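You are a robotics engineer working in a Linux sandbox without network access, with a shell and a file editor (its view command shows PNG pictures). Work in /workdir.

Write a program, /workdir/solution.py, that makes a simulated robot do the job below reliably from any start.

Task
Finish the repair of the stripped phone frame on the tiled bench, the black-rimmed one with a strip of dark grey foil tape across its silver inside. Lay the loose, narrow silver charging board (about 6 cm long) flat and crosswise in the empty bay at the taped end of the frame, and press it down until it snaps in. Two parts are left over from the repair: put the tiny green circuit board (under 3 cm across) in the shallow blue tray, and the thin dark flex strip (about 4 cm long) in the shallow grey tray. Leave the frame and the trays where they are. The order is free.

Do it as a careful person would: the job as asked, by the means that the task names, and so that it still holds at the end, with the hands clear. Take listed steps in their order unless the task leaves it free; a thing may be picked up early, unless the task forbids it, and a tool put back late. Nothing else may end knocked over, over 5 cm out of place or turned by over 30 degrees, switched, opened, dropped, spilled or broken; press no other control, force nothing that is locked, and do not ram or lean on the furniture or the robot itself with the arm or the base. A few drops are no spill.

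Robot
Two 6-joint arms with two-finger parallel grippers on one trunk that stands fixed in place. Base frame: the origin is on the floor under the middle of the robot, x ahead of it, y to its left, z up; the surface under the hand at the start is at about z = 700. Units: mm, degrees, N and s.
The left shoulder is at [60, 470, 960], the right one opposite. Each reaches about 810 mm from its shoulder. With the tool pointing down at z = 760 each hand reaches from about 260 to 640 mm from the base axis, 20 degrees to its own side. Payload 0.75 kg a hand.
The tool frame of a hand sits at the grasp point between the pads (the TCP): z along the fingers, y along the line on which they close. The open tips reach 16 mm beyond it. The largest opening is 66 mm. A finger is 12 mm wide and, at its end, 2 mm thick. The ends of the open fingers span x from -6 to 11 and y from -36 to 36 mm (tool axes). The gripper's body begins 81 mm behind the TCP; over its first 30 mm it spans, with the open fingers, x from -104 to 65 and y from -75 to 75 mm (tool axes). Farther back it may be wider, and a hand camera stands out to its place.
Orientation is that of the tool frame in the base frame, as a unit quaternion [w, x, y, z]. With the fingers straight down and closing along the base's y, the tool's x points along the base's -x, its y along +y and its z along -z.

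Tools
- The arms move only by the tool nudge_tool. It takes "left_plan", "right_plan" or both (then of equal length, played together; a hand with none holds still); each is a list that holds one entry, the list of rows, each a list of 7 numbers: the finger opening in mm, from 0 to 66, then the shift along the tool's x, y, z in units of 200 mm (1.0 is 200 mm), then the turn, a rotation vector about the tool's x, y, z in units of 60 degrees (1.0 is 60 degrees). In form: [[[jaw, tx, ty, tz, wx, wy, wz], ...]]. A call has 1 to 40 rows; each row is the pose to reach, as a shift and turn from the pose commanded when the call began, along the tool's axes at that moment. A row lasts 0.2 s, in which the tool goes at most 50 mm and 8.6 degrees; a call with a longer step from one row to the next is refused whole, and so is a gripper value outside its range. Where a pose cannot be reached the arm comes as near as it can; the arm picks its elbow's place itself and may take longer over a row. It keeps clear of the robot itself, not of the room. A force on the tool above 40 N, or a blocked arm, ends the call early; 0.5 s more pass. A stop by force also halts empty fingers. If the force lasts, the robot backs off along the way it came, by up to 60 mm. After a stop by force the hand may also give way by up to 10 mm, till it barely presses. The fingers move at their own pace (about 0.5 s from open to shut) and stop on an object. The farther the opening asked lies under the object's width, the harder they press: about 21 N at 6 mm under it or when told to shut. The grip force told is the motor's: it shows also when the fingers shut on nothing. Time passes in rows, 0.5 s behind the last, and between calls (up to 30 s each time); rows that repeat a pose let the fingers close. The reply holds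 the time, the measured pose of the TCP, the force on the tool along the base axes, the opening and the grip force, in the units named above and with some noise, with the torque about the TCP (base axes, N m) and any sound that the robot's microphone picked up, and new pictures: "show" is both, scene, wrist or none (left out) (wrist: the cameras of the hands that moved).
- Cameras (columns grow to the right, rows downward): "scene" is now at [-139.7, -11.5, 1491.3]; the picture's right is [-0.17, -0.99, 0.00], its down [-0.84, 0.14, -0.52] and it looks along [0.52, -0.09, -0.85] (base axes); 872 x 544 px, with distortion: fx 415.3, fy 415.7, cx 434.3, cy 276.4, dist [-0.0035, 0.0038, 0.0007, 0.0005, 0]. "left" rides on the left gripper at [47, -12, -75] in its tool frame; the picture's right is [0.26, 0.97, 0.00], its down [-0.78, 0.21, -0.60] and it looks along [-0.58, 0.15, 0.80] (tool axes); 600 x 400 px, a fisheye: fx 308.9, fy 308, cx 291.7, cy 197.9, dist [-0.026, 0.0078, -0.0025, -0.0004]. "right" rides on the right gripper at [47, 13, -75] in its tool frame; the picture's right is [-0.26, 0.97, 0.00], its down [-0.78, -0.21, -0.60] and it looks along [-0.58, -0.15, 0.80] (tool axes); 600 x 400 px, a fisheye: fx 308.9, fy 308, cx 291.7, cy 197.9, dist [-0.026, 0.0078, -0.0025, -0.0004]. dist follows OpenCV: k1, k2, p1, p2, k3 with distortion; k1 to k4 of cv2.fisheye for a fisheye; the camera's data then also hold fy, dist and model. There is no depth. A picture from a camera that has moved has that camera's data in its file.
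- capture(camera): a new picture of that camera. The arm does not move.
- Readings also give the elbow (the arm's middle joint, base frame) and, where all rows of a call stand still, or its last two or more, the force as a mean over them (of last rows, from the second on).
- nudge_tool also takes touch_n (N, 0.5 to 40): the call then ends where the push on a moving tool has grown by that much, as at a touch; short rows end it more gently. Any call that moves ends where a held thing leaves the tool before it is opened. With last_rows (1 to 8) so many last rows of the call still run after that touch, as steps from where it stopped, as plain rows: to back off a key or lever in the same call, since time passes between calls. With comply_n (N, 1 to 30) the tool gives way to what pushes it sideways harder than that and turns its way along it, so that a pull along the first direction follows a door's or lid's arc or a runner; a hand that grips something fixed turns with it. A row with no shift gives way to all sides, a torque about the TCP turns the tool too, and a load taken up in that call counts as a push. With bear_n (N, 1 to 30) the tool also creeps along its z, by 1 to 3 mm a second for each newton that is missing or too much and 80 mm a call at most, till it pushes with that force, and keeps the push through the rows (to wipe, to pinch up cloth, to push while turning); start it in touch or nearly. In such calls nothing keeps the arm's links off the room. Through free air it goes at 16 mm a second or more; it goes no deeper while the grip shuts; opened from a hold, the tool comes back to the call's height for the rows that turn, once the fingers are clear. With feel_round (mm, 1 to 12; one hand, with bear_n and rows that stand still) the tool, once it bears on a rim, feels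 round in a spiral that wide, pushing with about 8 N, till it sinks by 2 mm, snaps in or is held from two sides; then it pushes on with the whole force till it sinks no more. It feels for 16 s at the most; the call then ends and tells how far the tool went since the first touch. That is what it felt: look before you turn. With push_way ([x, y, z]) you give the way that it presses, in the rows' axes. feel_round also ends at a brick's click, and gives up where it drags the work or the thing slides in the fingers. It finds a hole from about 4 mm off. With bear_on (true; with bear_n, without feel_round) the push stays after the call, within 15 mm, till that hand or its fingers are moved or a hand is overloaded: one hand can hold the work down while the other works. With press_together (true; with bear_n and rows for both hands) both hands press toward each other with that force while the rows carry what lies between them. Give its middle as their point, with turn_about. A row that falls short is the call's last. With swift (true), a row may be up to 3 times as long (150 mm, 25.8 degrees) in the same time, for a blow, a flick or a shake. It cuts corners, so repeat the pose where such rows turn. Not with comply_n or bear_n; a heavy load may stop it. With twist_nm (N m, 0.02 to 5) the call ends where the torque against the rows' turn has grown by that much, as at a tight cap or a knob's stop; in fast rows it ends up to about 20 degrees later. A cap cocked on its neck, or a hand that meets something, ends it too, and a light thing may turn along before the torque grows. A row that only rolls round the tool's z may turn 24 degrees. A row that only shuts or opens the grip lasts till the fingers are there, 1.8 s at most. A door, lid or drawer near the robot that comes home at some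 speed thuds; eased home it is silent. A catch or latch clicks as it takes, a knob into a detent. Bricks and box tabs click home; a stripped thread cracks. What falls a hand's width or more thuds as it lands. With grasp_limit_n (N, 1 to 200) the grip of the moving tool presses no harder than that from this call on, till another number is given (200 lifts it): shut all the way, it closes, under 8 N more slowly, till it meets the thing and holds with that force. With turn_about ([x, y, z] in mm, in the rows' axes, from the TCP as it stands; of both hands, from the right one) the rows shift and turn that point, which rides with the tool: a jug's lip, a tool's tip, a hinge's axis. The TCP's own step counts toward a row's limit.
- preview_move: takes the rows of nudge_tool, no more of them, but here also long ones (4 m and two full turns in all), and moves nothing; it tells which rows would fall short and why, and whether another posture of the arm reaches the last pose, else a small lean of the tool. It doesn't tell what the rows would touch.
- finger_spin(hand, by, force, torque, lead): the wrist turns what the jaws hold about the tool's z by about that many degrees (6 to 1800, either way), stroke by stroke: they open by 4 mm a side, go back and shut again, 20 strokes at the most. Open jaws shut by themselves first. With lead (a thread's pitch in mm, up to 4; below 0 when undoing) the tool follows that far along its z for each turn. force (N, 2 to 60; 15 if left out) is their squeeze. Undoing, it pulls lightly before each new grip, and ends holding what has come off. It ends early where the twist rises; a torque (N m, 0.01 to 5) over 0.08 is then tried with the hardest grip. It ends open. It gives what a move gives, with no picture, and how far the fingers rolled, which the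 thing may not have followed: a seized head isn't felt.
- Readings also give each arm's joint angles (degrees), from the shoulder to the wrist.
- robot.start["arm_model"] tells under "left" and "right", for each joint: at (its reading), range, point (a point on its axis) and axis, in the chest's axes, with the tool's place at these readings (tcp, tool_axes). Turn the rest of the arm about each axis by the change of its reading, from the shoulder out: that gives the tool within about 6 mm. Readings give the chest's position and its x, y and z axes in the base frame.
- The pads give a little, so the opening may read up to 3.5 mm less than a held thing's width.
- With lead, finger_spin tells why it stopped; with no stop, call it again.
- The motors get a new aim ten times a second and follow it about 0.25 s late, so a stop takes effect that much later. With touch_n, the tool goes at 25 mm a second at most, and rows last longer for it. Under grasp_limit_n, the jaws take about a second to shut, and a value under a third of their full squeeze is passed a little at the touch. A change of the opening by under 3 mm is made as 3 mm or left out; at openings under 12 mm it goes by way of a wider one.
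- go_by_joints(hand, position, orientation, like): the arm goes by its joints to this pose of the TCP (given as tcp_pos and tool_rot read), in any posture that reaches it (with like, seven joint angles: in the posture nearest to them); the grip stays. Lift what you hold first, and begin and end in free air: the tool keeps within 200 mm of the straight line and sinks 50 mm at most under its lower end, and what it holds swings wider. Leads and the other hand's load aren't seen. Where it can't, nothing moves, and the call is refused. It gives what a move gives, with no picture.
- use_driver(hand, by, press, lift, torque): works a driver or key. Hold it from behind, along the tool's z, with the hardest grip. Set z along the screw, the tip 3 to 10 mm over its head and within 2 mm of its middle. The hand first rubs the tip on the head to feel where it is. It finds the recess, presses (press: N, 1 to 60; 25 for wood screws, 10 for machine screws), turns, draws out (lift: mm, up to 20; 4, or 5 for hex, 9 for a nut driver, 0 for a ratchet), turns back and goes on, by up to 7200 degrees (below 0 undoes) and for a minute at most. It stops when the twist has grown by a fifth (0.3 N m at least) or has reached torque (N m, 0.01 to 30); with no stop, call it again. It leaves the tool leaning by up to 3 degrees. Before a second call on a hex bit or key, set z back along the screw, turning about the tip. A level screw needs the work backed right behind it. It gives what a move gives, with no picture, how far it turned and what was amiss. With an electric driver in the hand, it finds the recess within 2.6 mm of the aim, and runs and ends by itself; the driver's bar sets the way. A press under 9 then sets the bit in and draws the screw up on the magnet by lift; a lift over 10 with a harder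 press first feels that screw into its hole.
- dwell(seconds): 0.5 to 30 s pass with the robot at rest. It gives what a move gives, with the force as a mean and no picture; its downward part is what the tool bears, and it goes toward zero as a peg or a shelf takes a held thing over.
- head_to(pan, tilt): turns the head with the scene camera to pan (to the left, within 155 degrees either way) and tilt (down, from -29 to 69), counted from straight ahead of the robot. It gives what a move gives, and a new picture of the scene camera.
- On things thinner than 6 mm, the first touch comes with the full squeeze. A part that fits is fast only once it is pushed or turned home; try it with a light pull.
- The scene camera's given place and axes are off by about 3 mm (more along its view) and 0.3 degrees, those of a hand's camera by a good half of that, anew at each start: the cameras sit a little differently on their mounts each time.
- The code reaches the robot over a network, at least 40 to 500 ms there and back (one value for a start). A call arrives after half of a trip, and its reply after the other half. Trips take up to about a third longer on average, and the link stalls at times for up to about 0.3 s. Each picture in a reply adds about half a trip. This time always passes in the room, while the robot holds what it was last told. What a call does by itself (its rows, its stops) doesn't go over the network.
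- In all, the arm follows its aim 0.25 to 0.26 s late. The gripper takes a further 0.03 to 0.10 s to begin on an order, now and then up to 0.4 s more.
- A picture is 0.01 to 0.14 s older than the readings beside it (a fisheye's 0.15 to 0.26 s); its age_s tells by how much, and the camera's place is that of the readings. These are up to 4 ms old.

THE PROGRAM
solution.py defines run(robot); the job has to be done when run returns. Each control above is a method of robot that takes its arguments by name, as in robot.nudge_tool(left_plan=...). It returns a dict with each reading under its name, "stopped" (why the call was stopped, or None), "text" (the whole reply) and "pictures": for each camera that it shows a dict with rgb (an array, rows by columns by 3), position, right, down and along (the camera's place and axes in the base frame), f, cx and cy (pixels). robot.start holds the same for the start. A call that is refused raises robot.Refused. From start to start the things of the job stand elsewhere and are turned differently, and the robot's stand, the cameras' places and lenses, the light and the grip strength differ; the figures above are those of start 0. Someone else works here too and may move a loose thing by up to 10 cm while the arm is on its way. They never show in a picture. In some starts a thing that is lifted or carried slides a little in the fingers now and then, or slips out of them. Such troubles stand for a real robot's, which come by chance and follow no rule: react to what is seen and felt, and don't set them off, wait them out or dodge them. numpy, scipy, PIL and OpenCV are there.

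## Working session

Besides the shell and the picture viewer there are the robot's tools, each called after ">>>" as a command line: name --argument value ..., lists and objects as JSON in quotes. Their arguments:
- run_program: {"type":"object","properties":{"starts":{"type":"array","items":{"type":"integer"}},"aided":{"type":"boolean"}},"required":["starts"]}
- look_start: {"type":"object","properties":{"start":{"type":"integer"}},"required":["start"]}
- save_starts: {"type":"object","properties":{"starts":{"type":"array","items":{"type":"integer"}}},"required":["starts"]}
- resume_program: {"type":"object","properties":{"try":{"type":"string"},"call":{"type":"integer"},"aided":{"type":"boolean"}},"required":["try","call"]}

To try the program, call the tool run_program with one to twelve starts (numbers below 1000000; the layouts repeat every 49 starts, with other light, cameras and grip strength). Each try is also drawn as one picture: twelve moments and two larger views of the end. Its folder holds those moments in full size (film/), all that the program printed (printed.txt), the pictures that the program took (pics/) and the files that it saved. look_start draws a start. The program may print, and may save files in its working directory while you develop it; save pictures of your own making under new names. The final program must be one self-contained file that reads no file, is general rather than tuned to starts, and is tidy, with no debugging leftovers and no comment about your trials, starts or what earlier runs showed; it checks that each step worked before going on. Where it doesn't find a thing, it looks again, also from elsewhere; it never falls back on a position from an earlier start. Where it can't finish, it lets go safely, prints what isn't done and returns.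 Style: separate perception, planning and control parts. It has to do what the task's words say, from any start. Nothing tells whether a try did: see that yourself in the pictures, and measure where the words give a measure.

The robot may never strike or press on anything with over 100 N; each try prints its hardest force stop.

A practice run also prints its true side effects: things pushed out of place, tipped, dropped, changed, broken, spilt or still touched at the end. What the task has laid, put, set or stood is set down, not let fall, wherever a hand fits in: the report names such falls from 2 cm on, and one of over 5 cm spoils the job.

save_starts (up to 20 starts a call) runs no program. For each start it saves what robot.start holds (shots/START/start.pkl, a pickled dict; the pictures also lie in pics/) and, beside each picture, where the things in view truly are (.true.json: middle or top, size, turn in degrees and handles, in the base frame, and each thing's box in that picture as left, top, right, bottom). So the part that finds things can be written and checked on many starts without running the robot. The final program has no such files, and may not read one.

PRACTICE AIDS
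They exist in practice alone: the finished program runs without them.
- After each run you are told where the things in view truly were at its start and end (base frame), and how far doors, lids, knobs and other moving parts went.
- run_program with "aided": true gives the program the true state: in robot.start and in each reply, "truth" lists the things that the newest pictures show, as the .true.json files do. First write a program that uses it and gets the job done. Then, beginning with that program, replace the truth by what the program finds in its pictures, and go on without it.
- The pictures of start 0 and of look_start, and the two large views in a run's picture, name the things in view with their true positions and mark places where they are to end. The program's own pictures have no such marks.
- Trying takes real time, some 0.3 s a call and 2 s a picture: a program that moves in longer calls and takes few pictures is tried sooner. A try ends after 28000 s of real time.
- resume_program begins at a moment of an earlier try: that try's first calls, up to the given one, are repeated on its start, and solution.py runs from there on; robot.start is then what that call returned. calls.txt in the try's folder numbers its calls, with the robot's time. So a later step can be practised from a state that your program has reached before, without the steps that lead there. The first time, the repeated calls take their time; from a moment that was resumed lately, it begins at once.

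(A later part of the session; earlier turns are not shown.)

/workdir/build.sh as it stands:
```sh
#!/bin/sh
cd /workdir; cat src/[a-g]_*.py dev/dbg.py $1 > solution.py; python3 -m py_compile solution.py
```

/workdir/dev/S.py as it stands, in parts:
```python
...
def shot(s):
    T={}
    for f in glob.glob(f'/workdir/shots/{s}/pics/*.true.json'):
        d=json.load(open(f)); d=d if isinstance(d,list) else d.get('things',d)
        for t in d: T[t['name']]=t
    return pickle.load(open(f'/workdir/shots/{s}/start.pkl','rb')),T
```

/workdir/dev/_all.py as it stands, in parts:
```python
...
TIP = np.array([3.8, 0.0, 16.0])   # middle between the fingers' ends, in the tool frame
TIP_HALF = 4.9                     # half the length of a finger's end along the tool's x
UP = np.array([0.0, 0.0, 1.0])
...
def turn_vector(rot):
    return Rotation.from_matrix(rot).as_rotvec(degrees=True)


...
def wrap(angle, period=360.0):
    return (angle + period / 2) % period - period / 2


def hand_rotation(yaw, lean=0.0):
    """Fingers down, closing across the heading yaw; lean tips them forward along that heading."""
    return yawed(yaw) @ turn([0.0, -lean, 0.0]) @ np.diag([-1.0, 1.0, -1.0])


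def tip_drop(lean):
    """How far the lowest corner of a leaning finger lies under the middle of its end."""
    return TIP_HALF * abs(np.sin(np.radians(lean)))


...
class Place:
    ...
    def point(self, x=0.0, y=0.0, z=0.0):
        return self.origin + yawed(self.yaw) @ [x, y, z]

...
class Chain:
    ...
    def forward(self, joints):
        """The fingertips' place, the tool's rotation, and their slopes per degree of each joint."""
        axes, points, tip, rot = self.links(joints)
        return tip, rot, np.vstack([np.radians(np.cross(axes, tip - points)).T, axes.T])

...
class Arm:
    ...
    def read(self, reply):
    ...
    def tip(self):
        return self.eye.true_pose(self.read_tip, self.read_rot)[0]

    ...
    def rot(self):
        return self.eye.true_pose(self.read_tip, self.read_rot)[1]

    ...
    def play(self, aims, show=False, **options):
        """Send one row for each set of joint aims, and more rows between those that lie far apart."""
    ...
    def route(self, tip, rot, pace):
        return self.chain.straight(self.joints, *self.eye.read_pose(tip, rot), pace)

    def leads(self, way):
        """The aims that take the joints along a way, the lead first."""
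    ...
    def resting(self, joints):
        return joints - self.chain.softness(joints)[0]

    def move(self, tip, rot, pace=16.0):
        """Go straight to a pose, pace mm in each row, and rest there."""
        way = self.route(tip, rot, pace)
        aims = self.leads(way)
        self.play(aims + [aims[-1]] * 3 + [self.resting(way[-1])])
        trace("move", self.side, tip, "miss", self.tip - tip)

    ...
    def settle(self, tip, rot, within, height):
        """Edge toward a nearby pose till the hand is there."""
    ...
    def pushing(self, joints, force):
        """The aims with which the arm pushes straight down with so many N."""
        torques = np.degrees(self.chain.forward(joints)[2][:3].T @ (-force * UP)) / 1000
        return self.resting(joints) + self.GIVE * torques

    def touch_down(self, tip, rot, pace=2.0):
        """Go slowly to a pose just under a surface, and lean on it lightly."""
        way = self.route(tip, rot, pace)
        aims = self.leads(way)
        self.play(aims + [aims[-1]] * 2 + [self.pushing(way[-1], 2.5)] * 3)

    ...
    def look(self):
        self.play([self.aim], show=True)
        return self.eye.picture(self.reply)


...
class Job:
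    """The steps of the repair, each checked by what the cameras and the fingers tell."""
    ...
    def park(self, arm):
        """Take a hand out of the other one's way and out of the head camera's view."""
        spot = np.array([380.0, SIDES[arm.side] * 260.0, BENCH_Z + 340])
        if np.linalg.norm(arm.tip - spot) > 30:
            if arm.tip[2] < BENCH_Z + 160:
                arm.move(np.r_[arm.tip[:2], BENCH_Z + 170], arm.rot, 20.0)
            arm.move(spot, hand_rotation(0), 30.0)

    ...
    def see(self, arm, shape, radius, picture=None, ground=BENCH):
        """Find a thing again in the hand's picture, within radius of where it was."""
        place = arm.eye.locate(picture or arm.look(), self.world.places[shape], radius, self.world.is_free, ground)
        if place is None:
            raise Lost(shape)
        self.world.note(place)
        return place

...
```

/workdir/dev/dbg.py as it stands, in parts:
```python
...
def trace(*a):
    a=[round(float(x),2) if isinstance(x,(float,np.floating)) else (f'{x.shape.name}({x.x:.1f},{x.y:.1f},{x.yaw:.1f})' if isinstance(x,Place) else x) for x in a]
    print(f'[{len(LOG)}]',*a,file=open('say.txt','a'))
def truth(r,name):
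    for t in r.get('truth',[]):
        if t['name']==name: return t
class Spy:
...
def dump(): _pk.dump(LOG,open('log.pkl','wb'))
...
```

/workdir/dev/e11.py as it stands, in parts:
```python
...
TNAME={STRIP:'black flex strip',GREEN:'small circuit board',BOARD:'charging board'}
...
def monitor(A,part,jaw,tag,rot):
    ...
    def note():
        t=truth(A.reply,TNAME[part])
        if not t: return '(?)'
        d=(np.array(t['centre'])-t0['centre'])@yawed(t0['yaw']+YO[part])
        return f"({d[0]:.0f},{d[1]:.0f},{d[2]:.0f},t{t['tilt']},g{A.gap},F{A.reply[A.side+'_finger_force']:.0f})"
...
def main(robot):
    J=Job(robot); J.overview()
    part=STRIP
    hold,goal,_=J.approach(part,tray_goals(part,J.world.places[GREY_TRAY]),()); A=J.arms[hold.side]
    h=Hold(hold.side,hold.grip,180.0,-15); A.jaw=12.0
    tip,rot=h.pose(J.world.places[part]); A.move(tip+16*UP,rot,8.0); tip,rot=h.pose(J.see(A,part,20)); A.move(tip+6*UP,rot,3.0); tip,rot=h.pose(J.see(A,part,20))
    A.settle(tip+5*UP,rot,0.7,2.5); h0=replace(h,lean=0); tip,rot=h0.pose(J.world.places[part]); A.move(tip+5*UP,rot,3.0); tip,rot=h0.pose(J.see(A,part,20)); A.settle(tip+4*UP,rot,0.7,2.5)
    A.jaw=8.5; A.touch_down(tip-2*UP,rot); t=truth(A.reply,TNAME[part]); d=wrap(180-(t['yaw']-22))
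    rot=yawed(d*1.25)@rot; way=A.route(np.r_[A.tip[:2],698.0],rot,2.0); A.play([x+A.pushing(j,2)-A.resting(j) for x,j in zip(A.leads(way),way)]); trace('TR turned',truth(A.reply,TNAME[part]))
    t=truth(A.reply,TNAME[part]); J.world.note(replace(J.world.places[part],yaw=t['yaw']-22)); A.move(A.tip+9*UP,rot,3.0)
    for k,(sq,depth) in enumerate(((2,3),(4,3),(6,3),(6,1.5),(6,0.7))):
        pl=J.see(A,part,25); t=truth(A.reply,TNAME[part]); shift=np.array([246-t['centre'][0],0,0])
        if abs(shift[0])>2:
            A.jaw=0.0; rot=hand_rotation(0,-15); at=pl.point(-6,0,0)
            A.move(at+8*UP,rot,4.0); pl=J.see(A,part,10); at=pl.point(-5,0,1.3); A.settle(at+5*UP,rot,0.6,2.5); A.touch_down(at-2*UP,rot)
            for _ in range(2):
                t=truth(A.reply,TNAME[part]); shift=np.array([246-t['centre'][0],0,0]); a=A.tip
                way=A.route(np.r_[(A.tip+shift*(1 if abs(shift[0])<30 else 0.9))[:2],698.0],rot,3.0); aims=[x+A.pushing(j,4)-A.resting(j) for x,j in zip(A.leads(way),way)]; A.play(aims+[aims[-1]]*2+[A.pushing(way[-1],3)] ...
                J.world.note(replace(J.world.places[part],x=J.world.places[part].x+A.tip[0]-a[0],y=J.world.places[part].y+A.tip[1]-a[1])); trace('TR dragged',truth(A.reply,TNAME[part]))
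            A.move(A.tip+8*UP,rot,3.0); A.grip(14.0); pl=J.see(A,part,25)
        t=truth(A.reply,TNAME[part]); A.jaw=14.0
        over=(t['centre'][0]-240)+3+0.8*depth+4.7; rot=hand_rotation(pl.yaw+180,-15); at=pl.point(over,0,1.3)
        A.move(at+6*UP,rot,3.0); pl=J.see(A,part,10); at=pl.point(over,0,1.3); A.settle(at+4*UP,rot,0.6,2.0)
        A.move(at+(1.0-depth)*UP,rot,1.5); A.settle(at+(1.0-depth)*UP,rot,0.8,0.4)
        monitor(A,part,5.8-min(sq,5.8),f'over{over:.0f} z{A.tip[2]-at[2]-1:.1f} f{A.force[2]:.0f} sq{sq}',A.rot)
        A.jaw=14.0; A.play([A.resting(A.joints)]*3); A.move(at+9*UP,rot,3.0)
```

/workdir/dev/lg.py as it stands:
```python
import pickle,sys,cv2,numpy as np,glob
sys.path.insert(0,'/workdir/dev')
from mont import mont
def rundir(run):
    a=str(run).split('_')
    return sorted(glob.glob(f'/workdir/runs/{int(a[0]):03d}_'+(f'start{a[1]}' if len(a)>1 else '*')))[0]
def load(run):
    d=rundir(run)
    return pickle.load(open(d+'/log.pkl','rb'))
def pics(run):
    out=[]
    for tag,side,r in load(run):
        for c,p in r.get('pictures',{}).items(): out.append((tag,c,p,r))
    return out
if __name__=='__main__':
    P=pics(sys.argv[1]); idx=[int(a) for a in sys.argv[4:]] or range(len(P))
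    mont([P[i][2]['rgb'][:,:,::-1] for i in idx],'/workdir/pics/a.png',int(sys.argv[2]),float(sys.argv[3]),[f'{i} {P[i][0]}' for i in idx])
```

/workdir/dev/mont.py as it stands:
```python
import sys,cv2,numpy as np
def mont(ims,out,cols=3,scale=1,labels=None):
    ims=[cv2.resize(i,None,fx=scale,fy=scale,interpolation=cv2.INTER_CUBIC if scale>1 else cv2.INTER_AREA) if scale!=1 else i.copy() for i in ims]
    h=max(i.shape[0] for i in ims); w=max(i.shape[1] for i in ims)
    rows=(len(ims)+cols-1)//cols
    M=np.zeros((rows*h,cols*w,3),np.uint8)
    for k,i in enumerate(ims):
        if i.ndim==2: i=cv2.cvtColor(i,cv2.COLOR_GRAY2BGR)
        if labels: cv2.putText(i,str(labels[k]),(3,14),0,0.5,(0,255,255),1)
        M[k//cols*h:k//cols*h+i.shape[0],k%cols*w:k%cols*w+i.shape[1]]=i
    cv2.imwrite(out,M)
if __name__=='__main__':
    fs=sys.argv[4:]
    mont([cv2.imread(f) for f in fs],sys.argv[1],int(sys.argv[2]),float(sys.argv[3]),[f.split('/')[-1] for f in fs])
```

View /workdir/pics/a.png

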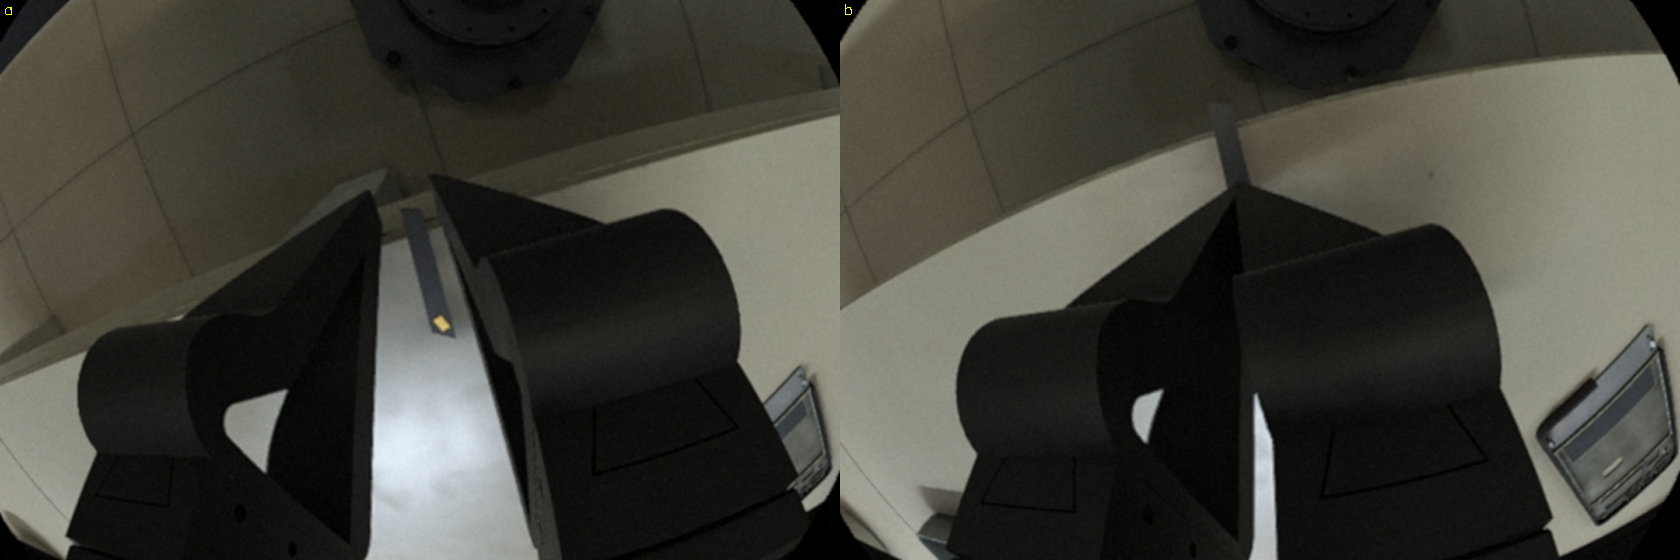

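```bash
cd /workdir; python3 - <<'E'
import sys; sys.path.insert(0,'dev')
from S import *
for s in range(20):
    st,T=shot(s)
    g=lambda n:(T[n]['centre'][0],T[n]['centre'][1],T[n]['yaw']) if n in T else None
    b=g('charging board')
    print(s,'edge',b and b[0]-130,'B',b,'flex',g('black flex strip'),'green',g('small circuit board'),'frame',g('stripped phone frame'),'blue',g('blue board tray'),'grey',g('grey scrap tray'))
E
```

```text
0 edge 340.0 B (470.0, 80.0, -90.0) flex (433.0, -221.0, 90.0) green (363.0, 246.0, -124.0) frame (500.0, 3.0, -2.0) blue (494.0, 214.0, -76.0) grey (589.0, -258.0, 62.0)
1 edge 240.0 B (370.0, 80.0, -90.0) flex (314.0, -261.0, -125.0) green (306.0, 115.0, 94.0) frame (474.0, -17.0, -27.0) blue (500.0, 170.0, -90.0) grey (479.0, -368.0, -150.0)
2 edge 240.0 B (370.0, 30.0, -90.0) flex (350.0, -234.0, 145.0) green (278.0, 106.0, 97.0) frame (433.0, -86.0, 74.0) blue (479.0, 150.0, -72.0) grey (461.0, -349.0, 20.0)
3 edge 240.0 B (370.0, 180.0, -90.0) flex (280.0, -149.0, 126.0) green (371.0, 284.0, -152.0) frame (425.0, 24.0, -17.0) blue (500.0, 270.0, -90.0) grey (412.0, -234.0, 3.0)
4 edge 290.0 B (420.0, 130.0, -90.0) flex (407.0, -140.0, -104.0) green (446.0, 303.0, 100.0) frame (446.0, 4.0, -97.0) blue (541.0, 210.0, 91.0) grey (534.0, -223.0, -12.0)
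5 edge 240.0 B (370.0, 30.0, -90.0) flex (336.0, -265.0, -37.0) green (317.0, 104.0, 99.0) frame (496.0, -62.0, -29.0) blue (500.0, 120.0, -90.0) grey (489.0, -319.0, -96.0)
6 edge 240.0 B (370.0, 80.0, -90.0) flex (385.0, -192.0, 169.0) green (306.0, 148.0, 50.0) frame (425.0, -32.0, 29.0) blue (500.0, 170.0, -90.0) grey (471.0, -375.0, -4.0)
7 edge 240.0 B (370.0, 80.0, -90.0) flex (280.0, -167.0, 148.0) green (319.0, 261.0, -48.0) frame (403.0, -36.0, -34.0) blue (478.0, 253.0, 2.0) grey (432.0, -257.0, -80.0)
8 edge 240.0 B (370.0, 130.0, -90.0) flex (340.0, -128.0, -65.0) green (310.0, 190.0, 29.0) frame (431.0, -6.0, -157.0) blue (496.0, 256.0, -99.0) grey (487.0, -215.0, -51.0)
9 edge 240.0 B (370.0, 30.0, -90.0) flex (295.0, -322.0, -153.0) green (335.0, 137.0, -81.0) frame (414.0, -119.0, -32.0) blue (480.0, 112.0, 97.0) grey (438.0, -385.0, 14.0)
10 edge 240.0 B (370.0, 130.0, -90.0) flex (331.0, -147.0, 162.0) green (317.0, 232.0, -97.0) frame (413.0, 16.0, -173.0) blue (467.0, 216.0, -174.0) grey (489.0, -168.0, -83.0)
11 edge 290.0 B (420.0, 130.0, -90.0) flex (347.0, -203.0, -123.0) green (313.0, 185.0, 1.0) frame (487.0, 26.0, 57.0) blue (511.0, 247.0, 90.0) grey (539.0, -307.0, -178.0)
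12 edge 290.0 B (420.0, 30.0, -90.0) flex (317.0, -293.0, -85.0) green (372.0, 161.0, 61.0) frame (497.0, -127.0, -43.0) blue (550.0, 120.0, -90.0) grey (484.0, -334.0, -78.0)
13 edge 240.0 B (370.0, 80.0, -90.0) flex (288.0, -182.0, -177.0) green (342.0, 167.0, 38.0) frame (412.0, -19.0, 64.0) blue (440.0, 230.0, -94.0) grey (453.0, -323.0, 32.0)
14 edge 190.0 B (320.0, 80.0, -90.0) flex (276.0, -140.0, -164.0) green (262.0, 240.0, -28.0) frame (354.0, -51.0, -159.0) blue (453.0, 138.0, 89.0) grey (425.0, -277.0, -110.0)
15 edge 240.0 B (370.0, 30.0, -90.0) flex (375.0, -238.0, -36.0) green (320.0, 182.0, 50.0) frame (381.0, -30.0, 8.0) blue (474.0, 194.0, -85.0) grey (436.0, -359.0, 166.0)
16 edge 290.0 B (420.0, 130.0, -90.0) flex (329.0, -174.0, 145.0) green (346.0, 166.0, 157.0) frame (486.0, -24.0, 6.0) blue (536.0, 229.0, -97.0) grey (519.0, -283.0, -62.0)
17 edge 240.0 B (370.0, 30.0, -90.0) flex (272.0, -223.0, -119.0) green (302.0, 67.0, 31.0) frame (381.0, -132.0, 69.0) blue (499.0, 102.0, -86.0) grey (451.0, -376.0, -166.0)
18 edge 240.0 B (370.0, 30.0, -90.0) flex (292.0, -241.0, 9.0) green (335.0, 198.0, 52.0) frame (420.0, -69.0, -103.0) blue (463.0, 188.0, 87.0) grey (474.0, -348.0, -93.0)
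19 edge 190.0 B (320.0, 30.0, -90.0) flex (272.0, -266.0, 36.0) green (260.0, 66.0, -81.0) frame (413.0, -134.0, -38.0) blue (419.0, 192.0, 82.0) grey (455.0, -350.0, -109.0)
```

```bash
cd /workdir; cat > dev/e12.py <<'E'
def run(robot):
    robot=Spy(robot)
    try: main(robot)
    finally: dump()
def main(robot):
    J=Job(robot); A=J.arms['right']; J.park(J.arms['left'])
    A.move(np.array([300,-140,760.]),hand_rotation(0,-20),20.0)
    def prev(tip,rot):
        t0,r0,_=A.chain.forward(A.aim)
        shift,spin=r0.T@(tip-rot@TIP-t0+r0@TIP),turn_vector(r0.T@rot)
        r=robot.preview_move(right_plan=[[[14.0,*(shift/200).tolist(),*(spin/60).tolist()]]])
        return r['text']
    trace(prev(np.array([250,-140,699.]),hand_rotation(0,-20)))
    trace(prev(np.array([183,-140,699.]),hand_rotation(0,-10)))
    for lean in (0,-10,-20,-25,-30,-35,-40):
        for x in (240,220,200,190,183,176):
            trace('PV',lean,x,prev(np.array([x,-140,699.]),hand_rotation(0,lean)).replace('\n',' ')[:150])
    A.move(np.array([235,-140,712.]),hand_rotation(0,-30),10.0)
    robot.head_to(pan=-30,tilt=69)
    B=J.arms['left']; B.move(np.array([330,130,800.]),hand_rotation(-100,40),15.0); B.look()
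    B.move(np.array([260,100,760.]),hand_rotation(-60,30),10.0); B.look()
    A.look()
E
./build.sh dev/e12.py
```

```text
(no output)
```

>>> run_program --starts '[14]' --aided true

```text
start 14: the program ran to its end; ended at 42 s after 55 calls; force stops 0; side effects: none; picture: runs/022_start14/film.png
truly, at the start (base frame, mm): stripped phone frame middle [354.0, -51.0, 703.0], turned -159.0 degrees; small circuit board middle [262.0, 240.0, 701.0], turned -28.0 degrees; board tray top [453.0, 138.0, 702.0], turned 89.0 degrees; black flex strip middle [276.0, -140.0, 701.0], turned -164.0 degrees; scrap tray top [425.0, -277.0, 702.0], turned -110.0 degrees; blue board tray middle [453.0, 138.0, 712.0], turned 89.0 degrees; charging board middle [320.0, 80.0, 702.0], turned -90.0 degrees; foil tape strip middle [384.0, -23.0, 702.0], turned -159.0 degrees; grey scrap tray middle [425.0, -277.0, 712.0], turned -110.0 degrees; foil tape tail middle [391.0, -41.0, 702.0], turned to -0.2 degrees (shut 0.0, open 100.0); foil tape tail middle [397.0, -56.0, 702.0], turned to 0.2 degrees (shut 0.0, open 100.0); empty red can middle [516.0, 404.0, 768.0], turned -132.0 degrees; white backlight panel middle [617.0, 276.0, 713.0], turned -128.0 degrees; small ivory phone shell middle [629.0, 251.0, 709.0], turned -95.0 degrees; black phone back cover middle [659.0, 217.0, 702.0], turned -52.0 degrees; half-peeled display middle [642.0, 304.0, 712.0], turned -122.0 degrees
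truly, at the end (base frame, mm): stripped phone frame middle [354.0, -51.0, 703.0], turned -159.0 degrees; small circuit board middle [262.0, 240.0, 701.0], turned -28.0 degrees; board tray top [453.0, 138.0, 702.0], turned 89.0 degrees; black flex strip middle [276.0, -140.0, 701.0], turned -164.0 degrees; scrap tray top [425.0, -277.0, 702.0], turned -110.0 degrees; charging board middle [320.0, 80.0, 702.0], turned -90.0 degrees; foil tape tail middle [397.0, -56.0, 702.0], turned to 0.2 degrees (shut 0.0, open 100.0); foil tape tail middle [391.0, -41.0, 702.0], turned to -0.2 degrees (shut 0.0, open 100.0); foil tape strip middle [384.0, -23.0, 702.0], turned -159.0 degrees; blue board tray middle [453.0, 138.0, 712.0], turned 89.0 degrees; grey scrap tray middle [425.0, -277.0, 712.0], turned -110.0 degrees; empty red can middle [516.0, 404.0, 768.0], turned -132.0 degrees; white backlight panel middle [617.0, 276.0, 713.0], turned -128.0 degrees; small ivory phone shell middle [629.0, 251.0, 709.0], turned -95.0 degrees; black phone back cover middle [659.0, 217.0, 702.0], turned -52.0 degrees; half-peeled display middle [642.0, 304.0, 712.0], turned -122.0 degrees
truly, parts that move: foil tape tail turns from 0 (shut) to 100 (open) degrees: -0.2 at the start, -0.2 to -0.2 on the way, -0.2 at the end; foil tape tail turns from 0 (shut) to 100 (open) degrees: 0.2 at the start, 0.2 to 0.2 on the way, 0.2 at the end; curved tweezers arm turns from 0 (shut) to 4 (open) degrees: -0 at the start, -0 to -0 on the way, -0 at the end
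```

```bash
cd /workdir; head -8 runs/022_start14/say.txt | cut -c1-400; grep PV runs/022_start14/say.txt | cut -c1-130 | awk '{$1="";print}' | sort -k4 | uniq -c -f3 | head -30; python3 - <<'E'
import sys; sys.path.insert(0,'dev')
from S import *
P=pics(22); n=len(P); print(n)
mont([cv2.resize(np.clip((P[i][2]['rgb'][:,:,::-1]/255.)**0.6*255,0,255).astype(np.uint8),(800,520)) for i in range(n-4,n)],'pics/a.png',2,1.0,['a','b','c','d'])
E
```

```text
[4] move left [ 380.  260. 1040.] miss [-0.57 -0.42  0.69]
[5] move right [ 300. -140.  760.] miss [-0.15  0.15  0.77]
[6] every row is in reach
[7] right hand would fall short: row 1 (row 1: the arm would meet the robot's body; short by 40.0 mm and 3.0 degrees; no clear posture reaches the last pose from here; it does with the tool turned by [0.0, 30.0, 0.0] degrees about the base axes)
[8] PV 0 240 every row is in reach
[9] PV 0 220 right hand would fall short: row 1 (row 1: the arm would meet the robot's body; short by 19.0 mm and 3.0 degrees; no clear posture reaches the last po
[10] PV 0 200 right hand would fall short: row 1 (row 1: the arm would meet the robot's body; short by 38.0 mm and 6.0 degrees; no clear posture reaches the last po
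[11] PV 0 190 right hand would fall short: row 1 (row 1: the arm would meet the robot's body; short by 46.0 mm and 6.0 degrees; no clear posture reaches the last po
     27  PV -10 220 every row is in reach
      1  PV -25 183 right hand would fall short: row 1 (row 1: the arm would meet the robot's body; short by 12.0 mm and 1.0 degrees;
      1  PV -20 190 right hand would fall short: row 1 (row 1: the arm would meet the robot's body; short by 14.0 mm and 0.0 degrees;
      1  PV 0 220 right hand would fall short: row 1 (row 1: the arm would meet the robot's body; short by 19.0 mm and 3.0 degrees; no
      1  PV -25 176 right hand would fall short: row 1 (row 1: the arm would meet the robot's body; short by 20.0 mm and 1.0 degrees;
      1  PV -20 183 right hand would fall short: row 1 (row 1: the arm would meet the robot's body; short by 22.0 mm and 0.0 degrees;
      1  PV -10 200 right hand would fall short: row 1 (row 1: the arm would meet the robot's body; short by 23.0 mm and 2.0 degrees;
      1  PV -20 176 right hand would fall short: row 1 (row 1: the arm would meet the robot's body; short by 30.0 mm and 0.0 degrees;
      1  PV -10 190 right hand would fall short: row 1 (row 1: the arm would meet the robot's body; short by 32.0 mm and 2.0 degrees;
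      1  PV 0 200 right hand would fall short: row 1 (row 1: the arm would meet the robot's body; short by 38.0 mm and 6.0 degrees; no
      1  PV -10 183 right hand would fall short: row 1 (row 1: the arm would meet the robot's body; short by 40.0 mm and 3.0 degrees;
      1  PV -10 176 right hand would fall short: row 1 (row 1: the arm would meet the robot's body; short by 46.0 mm and 3.0 degrees;
      1  PV 0 190 right hand would fall short: row 1 (row 1: the arm would meet the robot's body; short by 46.0 mm and 6.0 degrees; no
      1  PV 0 183 right hand would fall short: row 1 (row 1: the arm would meet the robot's body; short by 53.0 mm and 7.0 degrees; no
      1  PV 0 176 right hand would fall short: row 1 (row 1: the arm would meet the robot's body; short by 59.0 mm and 8.0 degrees; no
      1  PV -30 176 right hand would fall short: row 1 (row 1: the arm would meet the robot's body; short by 8.0 mm and 1.0 degrees; n
7
```

View /workdir/pics/a.png

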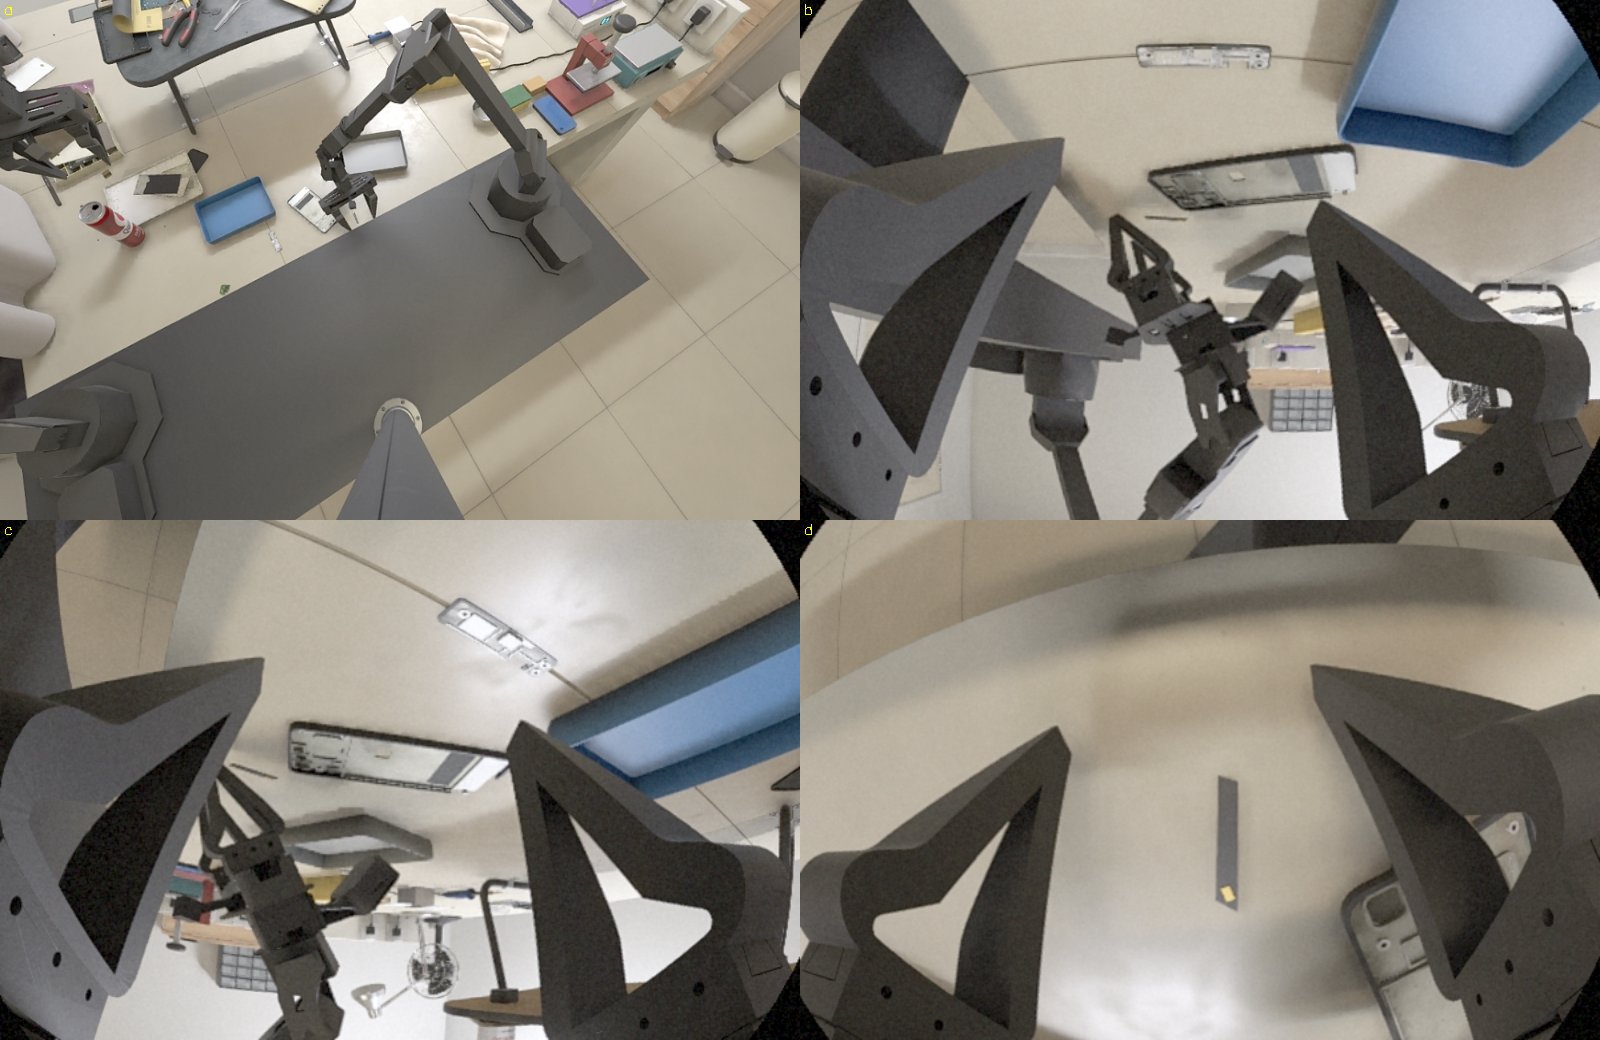

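```bash
cd /workdir; python3 - <<'E'
s=open('dev/e11.py').read()
a=s.index("    for k,(sq,depth)")
s=s[:a]+'''    def T(): return np.array(truth(A.reply,TNAME[part])['centre'])
    def look():
        A.jaw=30.0; pl=J.world.places[part]; A.move(pl.point(6,0,14),hand_rotation(0,-15),4.0)
        t=truth(A.reply,TNAME[part]); J.world.note(replace(pl,x=t['centre'][0]+off[0],y=t['centre'][1]+off[1],yaw=t['yaw']-22))
        try: pl=J.see(A,part,6)
        except Lost: trace('lost'); pl=J.world.places[part]
        if pl.shape is not part: pl=replace(pl,shape=part); J.world.note(pl)
        off[:]=pl.origin-T(); return pl
    off=np.zeros(3); pl=look()
    def fix(pl):
        if abs(T()[0]-247)<=2: return pl
        A.jaw=0.0; rot=hand_rotation(0,-15); at=pl.point(-2,0,1.0)
        A.move(at+6*UP,rot,4.0); A.settle(at+5*UP,rot,0.6,2.5); A.touch_down(at-2*UP,rot)
        for _ in range(3):
            shift=np.array([247-T()[0],0,0])
            if abs(shift[0])<2: break
            way=A.route(np.r_[(A.tip+shift*(1 if abs(shift[0])<30 else 0.9))[:2],698.0],rot,3.0); aims=[x+A.pushing(j,4)-A.resting(j) for x,j in zip(A.leads(way),way)]; A.play(aims+[aims[-1]]*2+[A.pushing(way[-1],3)])
            trace('TR dragged',T(),A.tip)
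        J.world.note(replace(pl,x=T()[0]+off[0],y=T()[1]+off[1])); A.move(A.tip+8*UP,rot,3.0)
        return look()
    for lean,sq in ((-15,2.5),(-15,6),(-32,2.5),(-3,2.5)):
      for depth in (2.5,1.5,1.0,0.5,0.0,-0.5,-1.0,-1.5):
        try:
            pl=fix(J.world.places[part]); A.jaw=13.0
            rot=hand_rotation(pl.yaw+180,lean); low=(T()[0]-240)+3.5+TIP_HALF*np.cos(np.radians(lean)); at=pl.point(low,0,tip_drop(lean)-depth)
            A.move(at+4*UP,rot,3.0); A.settle(at+3*UP,rot,0.6,1.5)
            A.move(at+0.3*UP,rot,1.0); A.settle(at,rot,0.9,0.25)
            t0=T(); y0=truth(A.reply,TNAME[part])['yaw']
            monitor(A,part,5.8-min(sq,5.8),f'L{lean} sq{sq} depth{tip_drop(lean)+700-A.tip[2]:.2f} read{A.read_tip[2]:.1f}',A.rot)
            A.jaw=13.0; A.play([A.resting(A.joints)]*3); A.move(at+7*UP,rot,3.0)
            if np.abs(T()-t0).max()>1 or abs(wrap(truth(A.reply,TNAME[part])['yaw']-y0))>3: look()
        except Trouble as e: trace('TR',e); A.move(A.tip+8*UP,A.rot,3.0); look()
'''
open('dev/e13.py','w').write(s)
E
./build.sh dev/e13.py
```

```text
(no output)
```

>>> run_program --starts '[6]' --aided true

```text
start 6: the program ran to its end; ended at 3858 s after 1275 calls; force stops 0; side effects: flex cable tipped; flex cable on the floor; flex cable was dropped, not set down; picture: runs/023_start6/film.png
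truly, at the start (base frame, mm): stripped phone frame middle [425.0, -32.0, 703.0], turned 29.0 degrees; small circuit board middle [306.0, 148.0, 701.0], turned 50.0 degrees; board tray top [500.0, 170.0, 702.0], turned -90.0 degrees; black flex strip middle [385.0, -192.0, 701.0], turned 169.0 degrees; scrap tray top [471.0, -375.0, 702.0], turned -4.0 degrees; grey scrap tray middle [471.0, -375.0, 712.0], turned -4.0 degrees; charging board middle [370.0, 80.0, 702.0], turned -90.0 degrees; foil tape strip middle [400.0, -65.0, 702.0], turned 29.0 degrees; foil tape tail middle [390.0, -47.0, 702.0], turned to -0.2 degrees (shut 0.0, open 100.0); far board catch middle [355.0, -35.0, 703.0], slid to -0.0 (shut 0.0, open 1.0); narrow charger lead tip middle [593.0, -493.0, 703.0], turned 179.0 degrees; foil tape tail middle [382.0, -33.0, 702.0], turned to 0.2 degrees (shut 0.0, open 100.0); blue board tray middle [500.0, 170.0, 712.0], turned -90.0 degrees; wide charger lead tip middle [659.0, -468.0, 703.0], turned 135.0 degrees; gold phone back cover middle [809.0, -268.0, 961.0], turned -147.0 degrees; white charging lead middle [674.0, -532.0, 711.0]
truly, at the end (base frame, mm): stripped phone frame middle [425.0, -32.0, 703.0], turned 29.0 degrees; small circuit board middle [306.0, 148.0, 701.0], turned 50.0 degrees; board tray top [500.0, 170.0, 702.0], turned -90.0 degrees; black flex strip middle [304.0, -243.0, 1.0], turned -152.0 degrees; scrap tray top [471.0, -375.0, 702.0], turned -4.0 degrees; foil tape strip middle [400.0, -65.0, 702.0], turned 29.0 degrees; grey scrap tray middle [471.0, -375.0, 712.0], turned -4.0 degrees; far board catch middle [355.0, -35.0, 703.0], slid to -0.0 (shut 0.0, open 1.0); foil tape tail middle [390.0, -47.0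, 702.0], turned to -0.2 degrees (shut 0.0, open 100.0); foil tape tail middle [382.0, -33.0, 702.0], turned to 0.2 degrees (shut 0.0, open 100.0); charging board middle [370.0, 80.0, 702.0], turned -90.0 degrees; empty red can middle [566.0, 404.0, 768.0], turned -132.0 degrees; blue board tray middle [500.0, 170.0, 712.0], turned -90.0 degrees; narrow charger lead tip middle [593.0, -493.0, 703.0], turned 179.0 degrees; steel alcohol dish middle [432.0, -652.0, 716.0], turned -90.0 degrees; wide charger lead tip middle [659.0, -468.0, 703.0], turned 135.0 degrees
truly, parts that move: foil tape tail turns from 0 (shut) to 100 (open) degrees: -0.2 at the start, -0.2 to -0.2 on the way, -0.2 at the end; far board catch slides from 0 (shut) to 1 (open) mm: -0 at the start, -0 to -0 on the way, -0 at the end; foil tape tail turns from 0 (shut) to 100 (open) degrees: 0.2 at the start, 0.2 to 0.2 on the way, 0.2 at the end; near board catch slides from 0 (shut) to 1 (open) mm: -0 at the start, -0 to -0 on the way, -0 at the end
```

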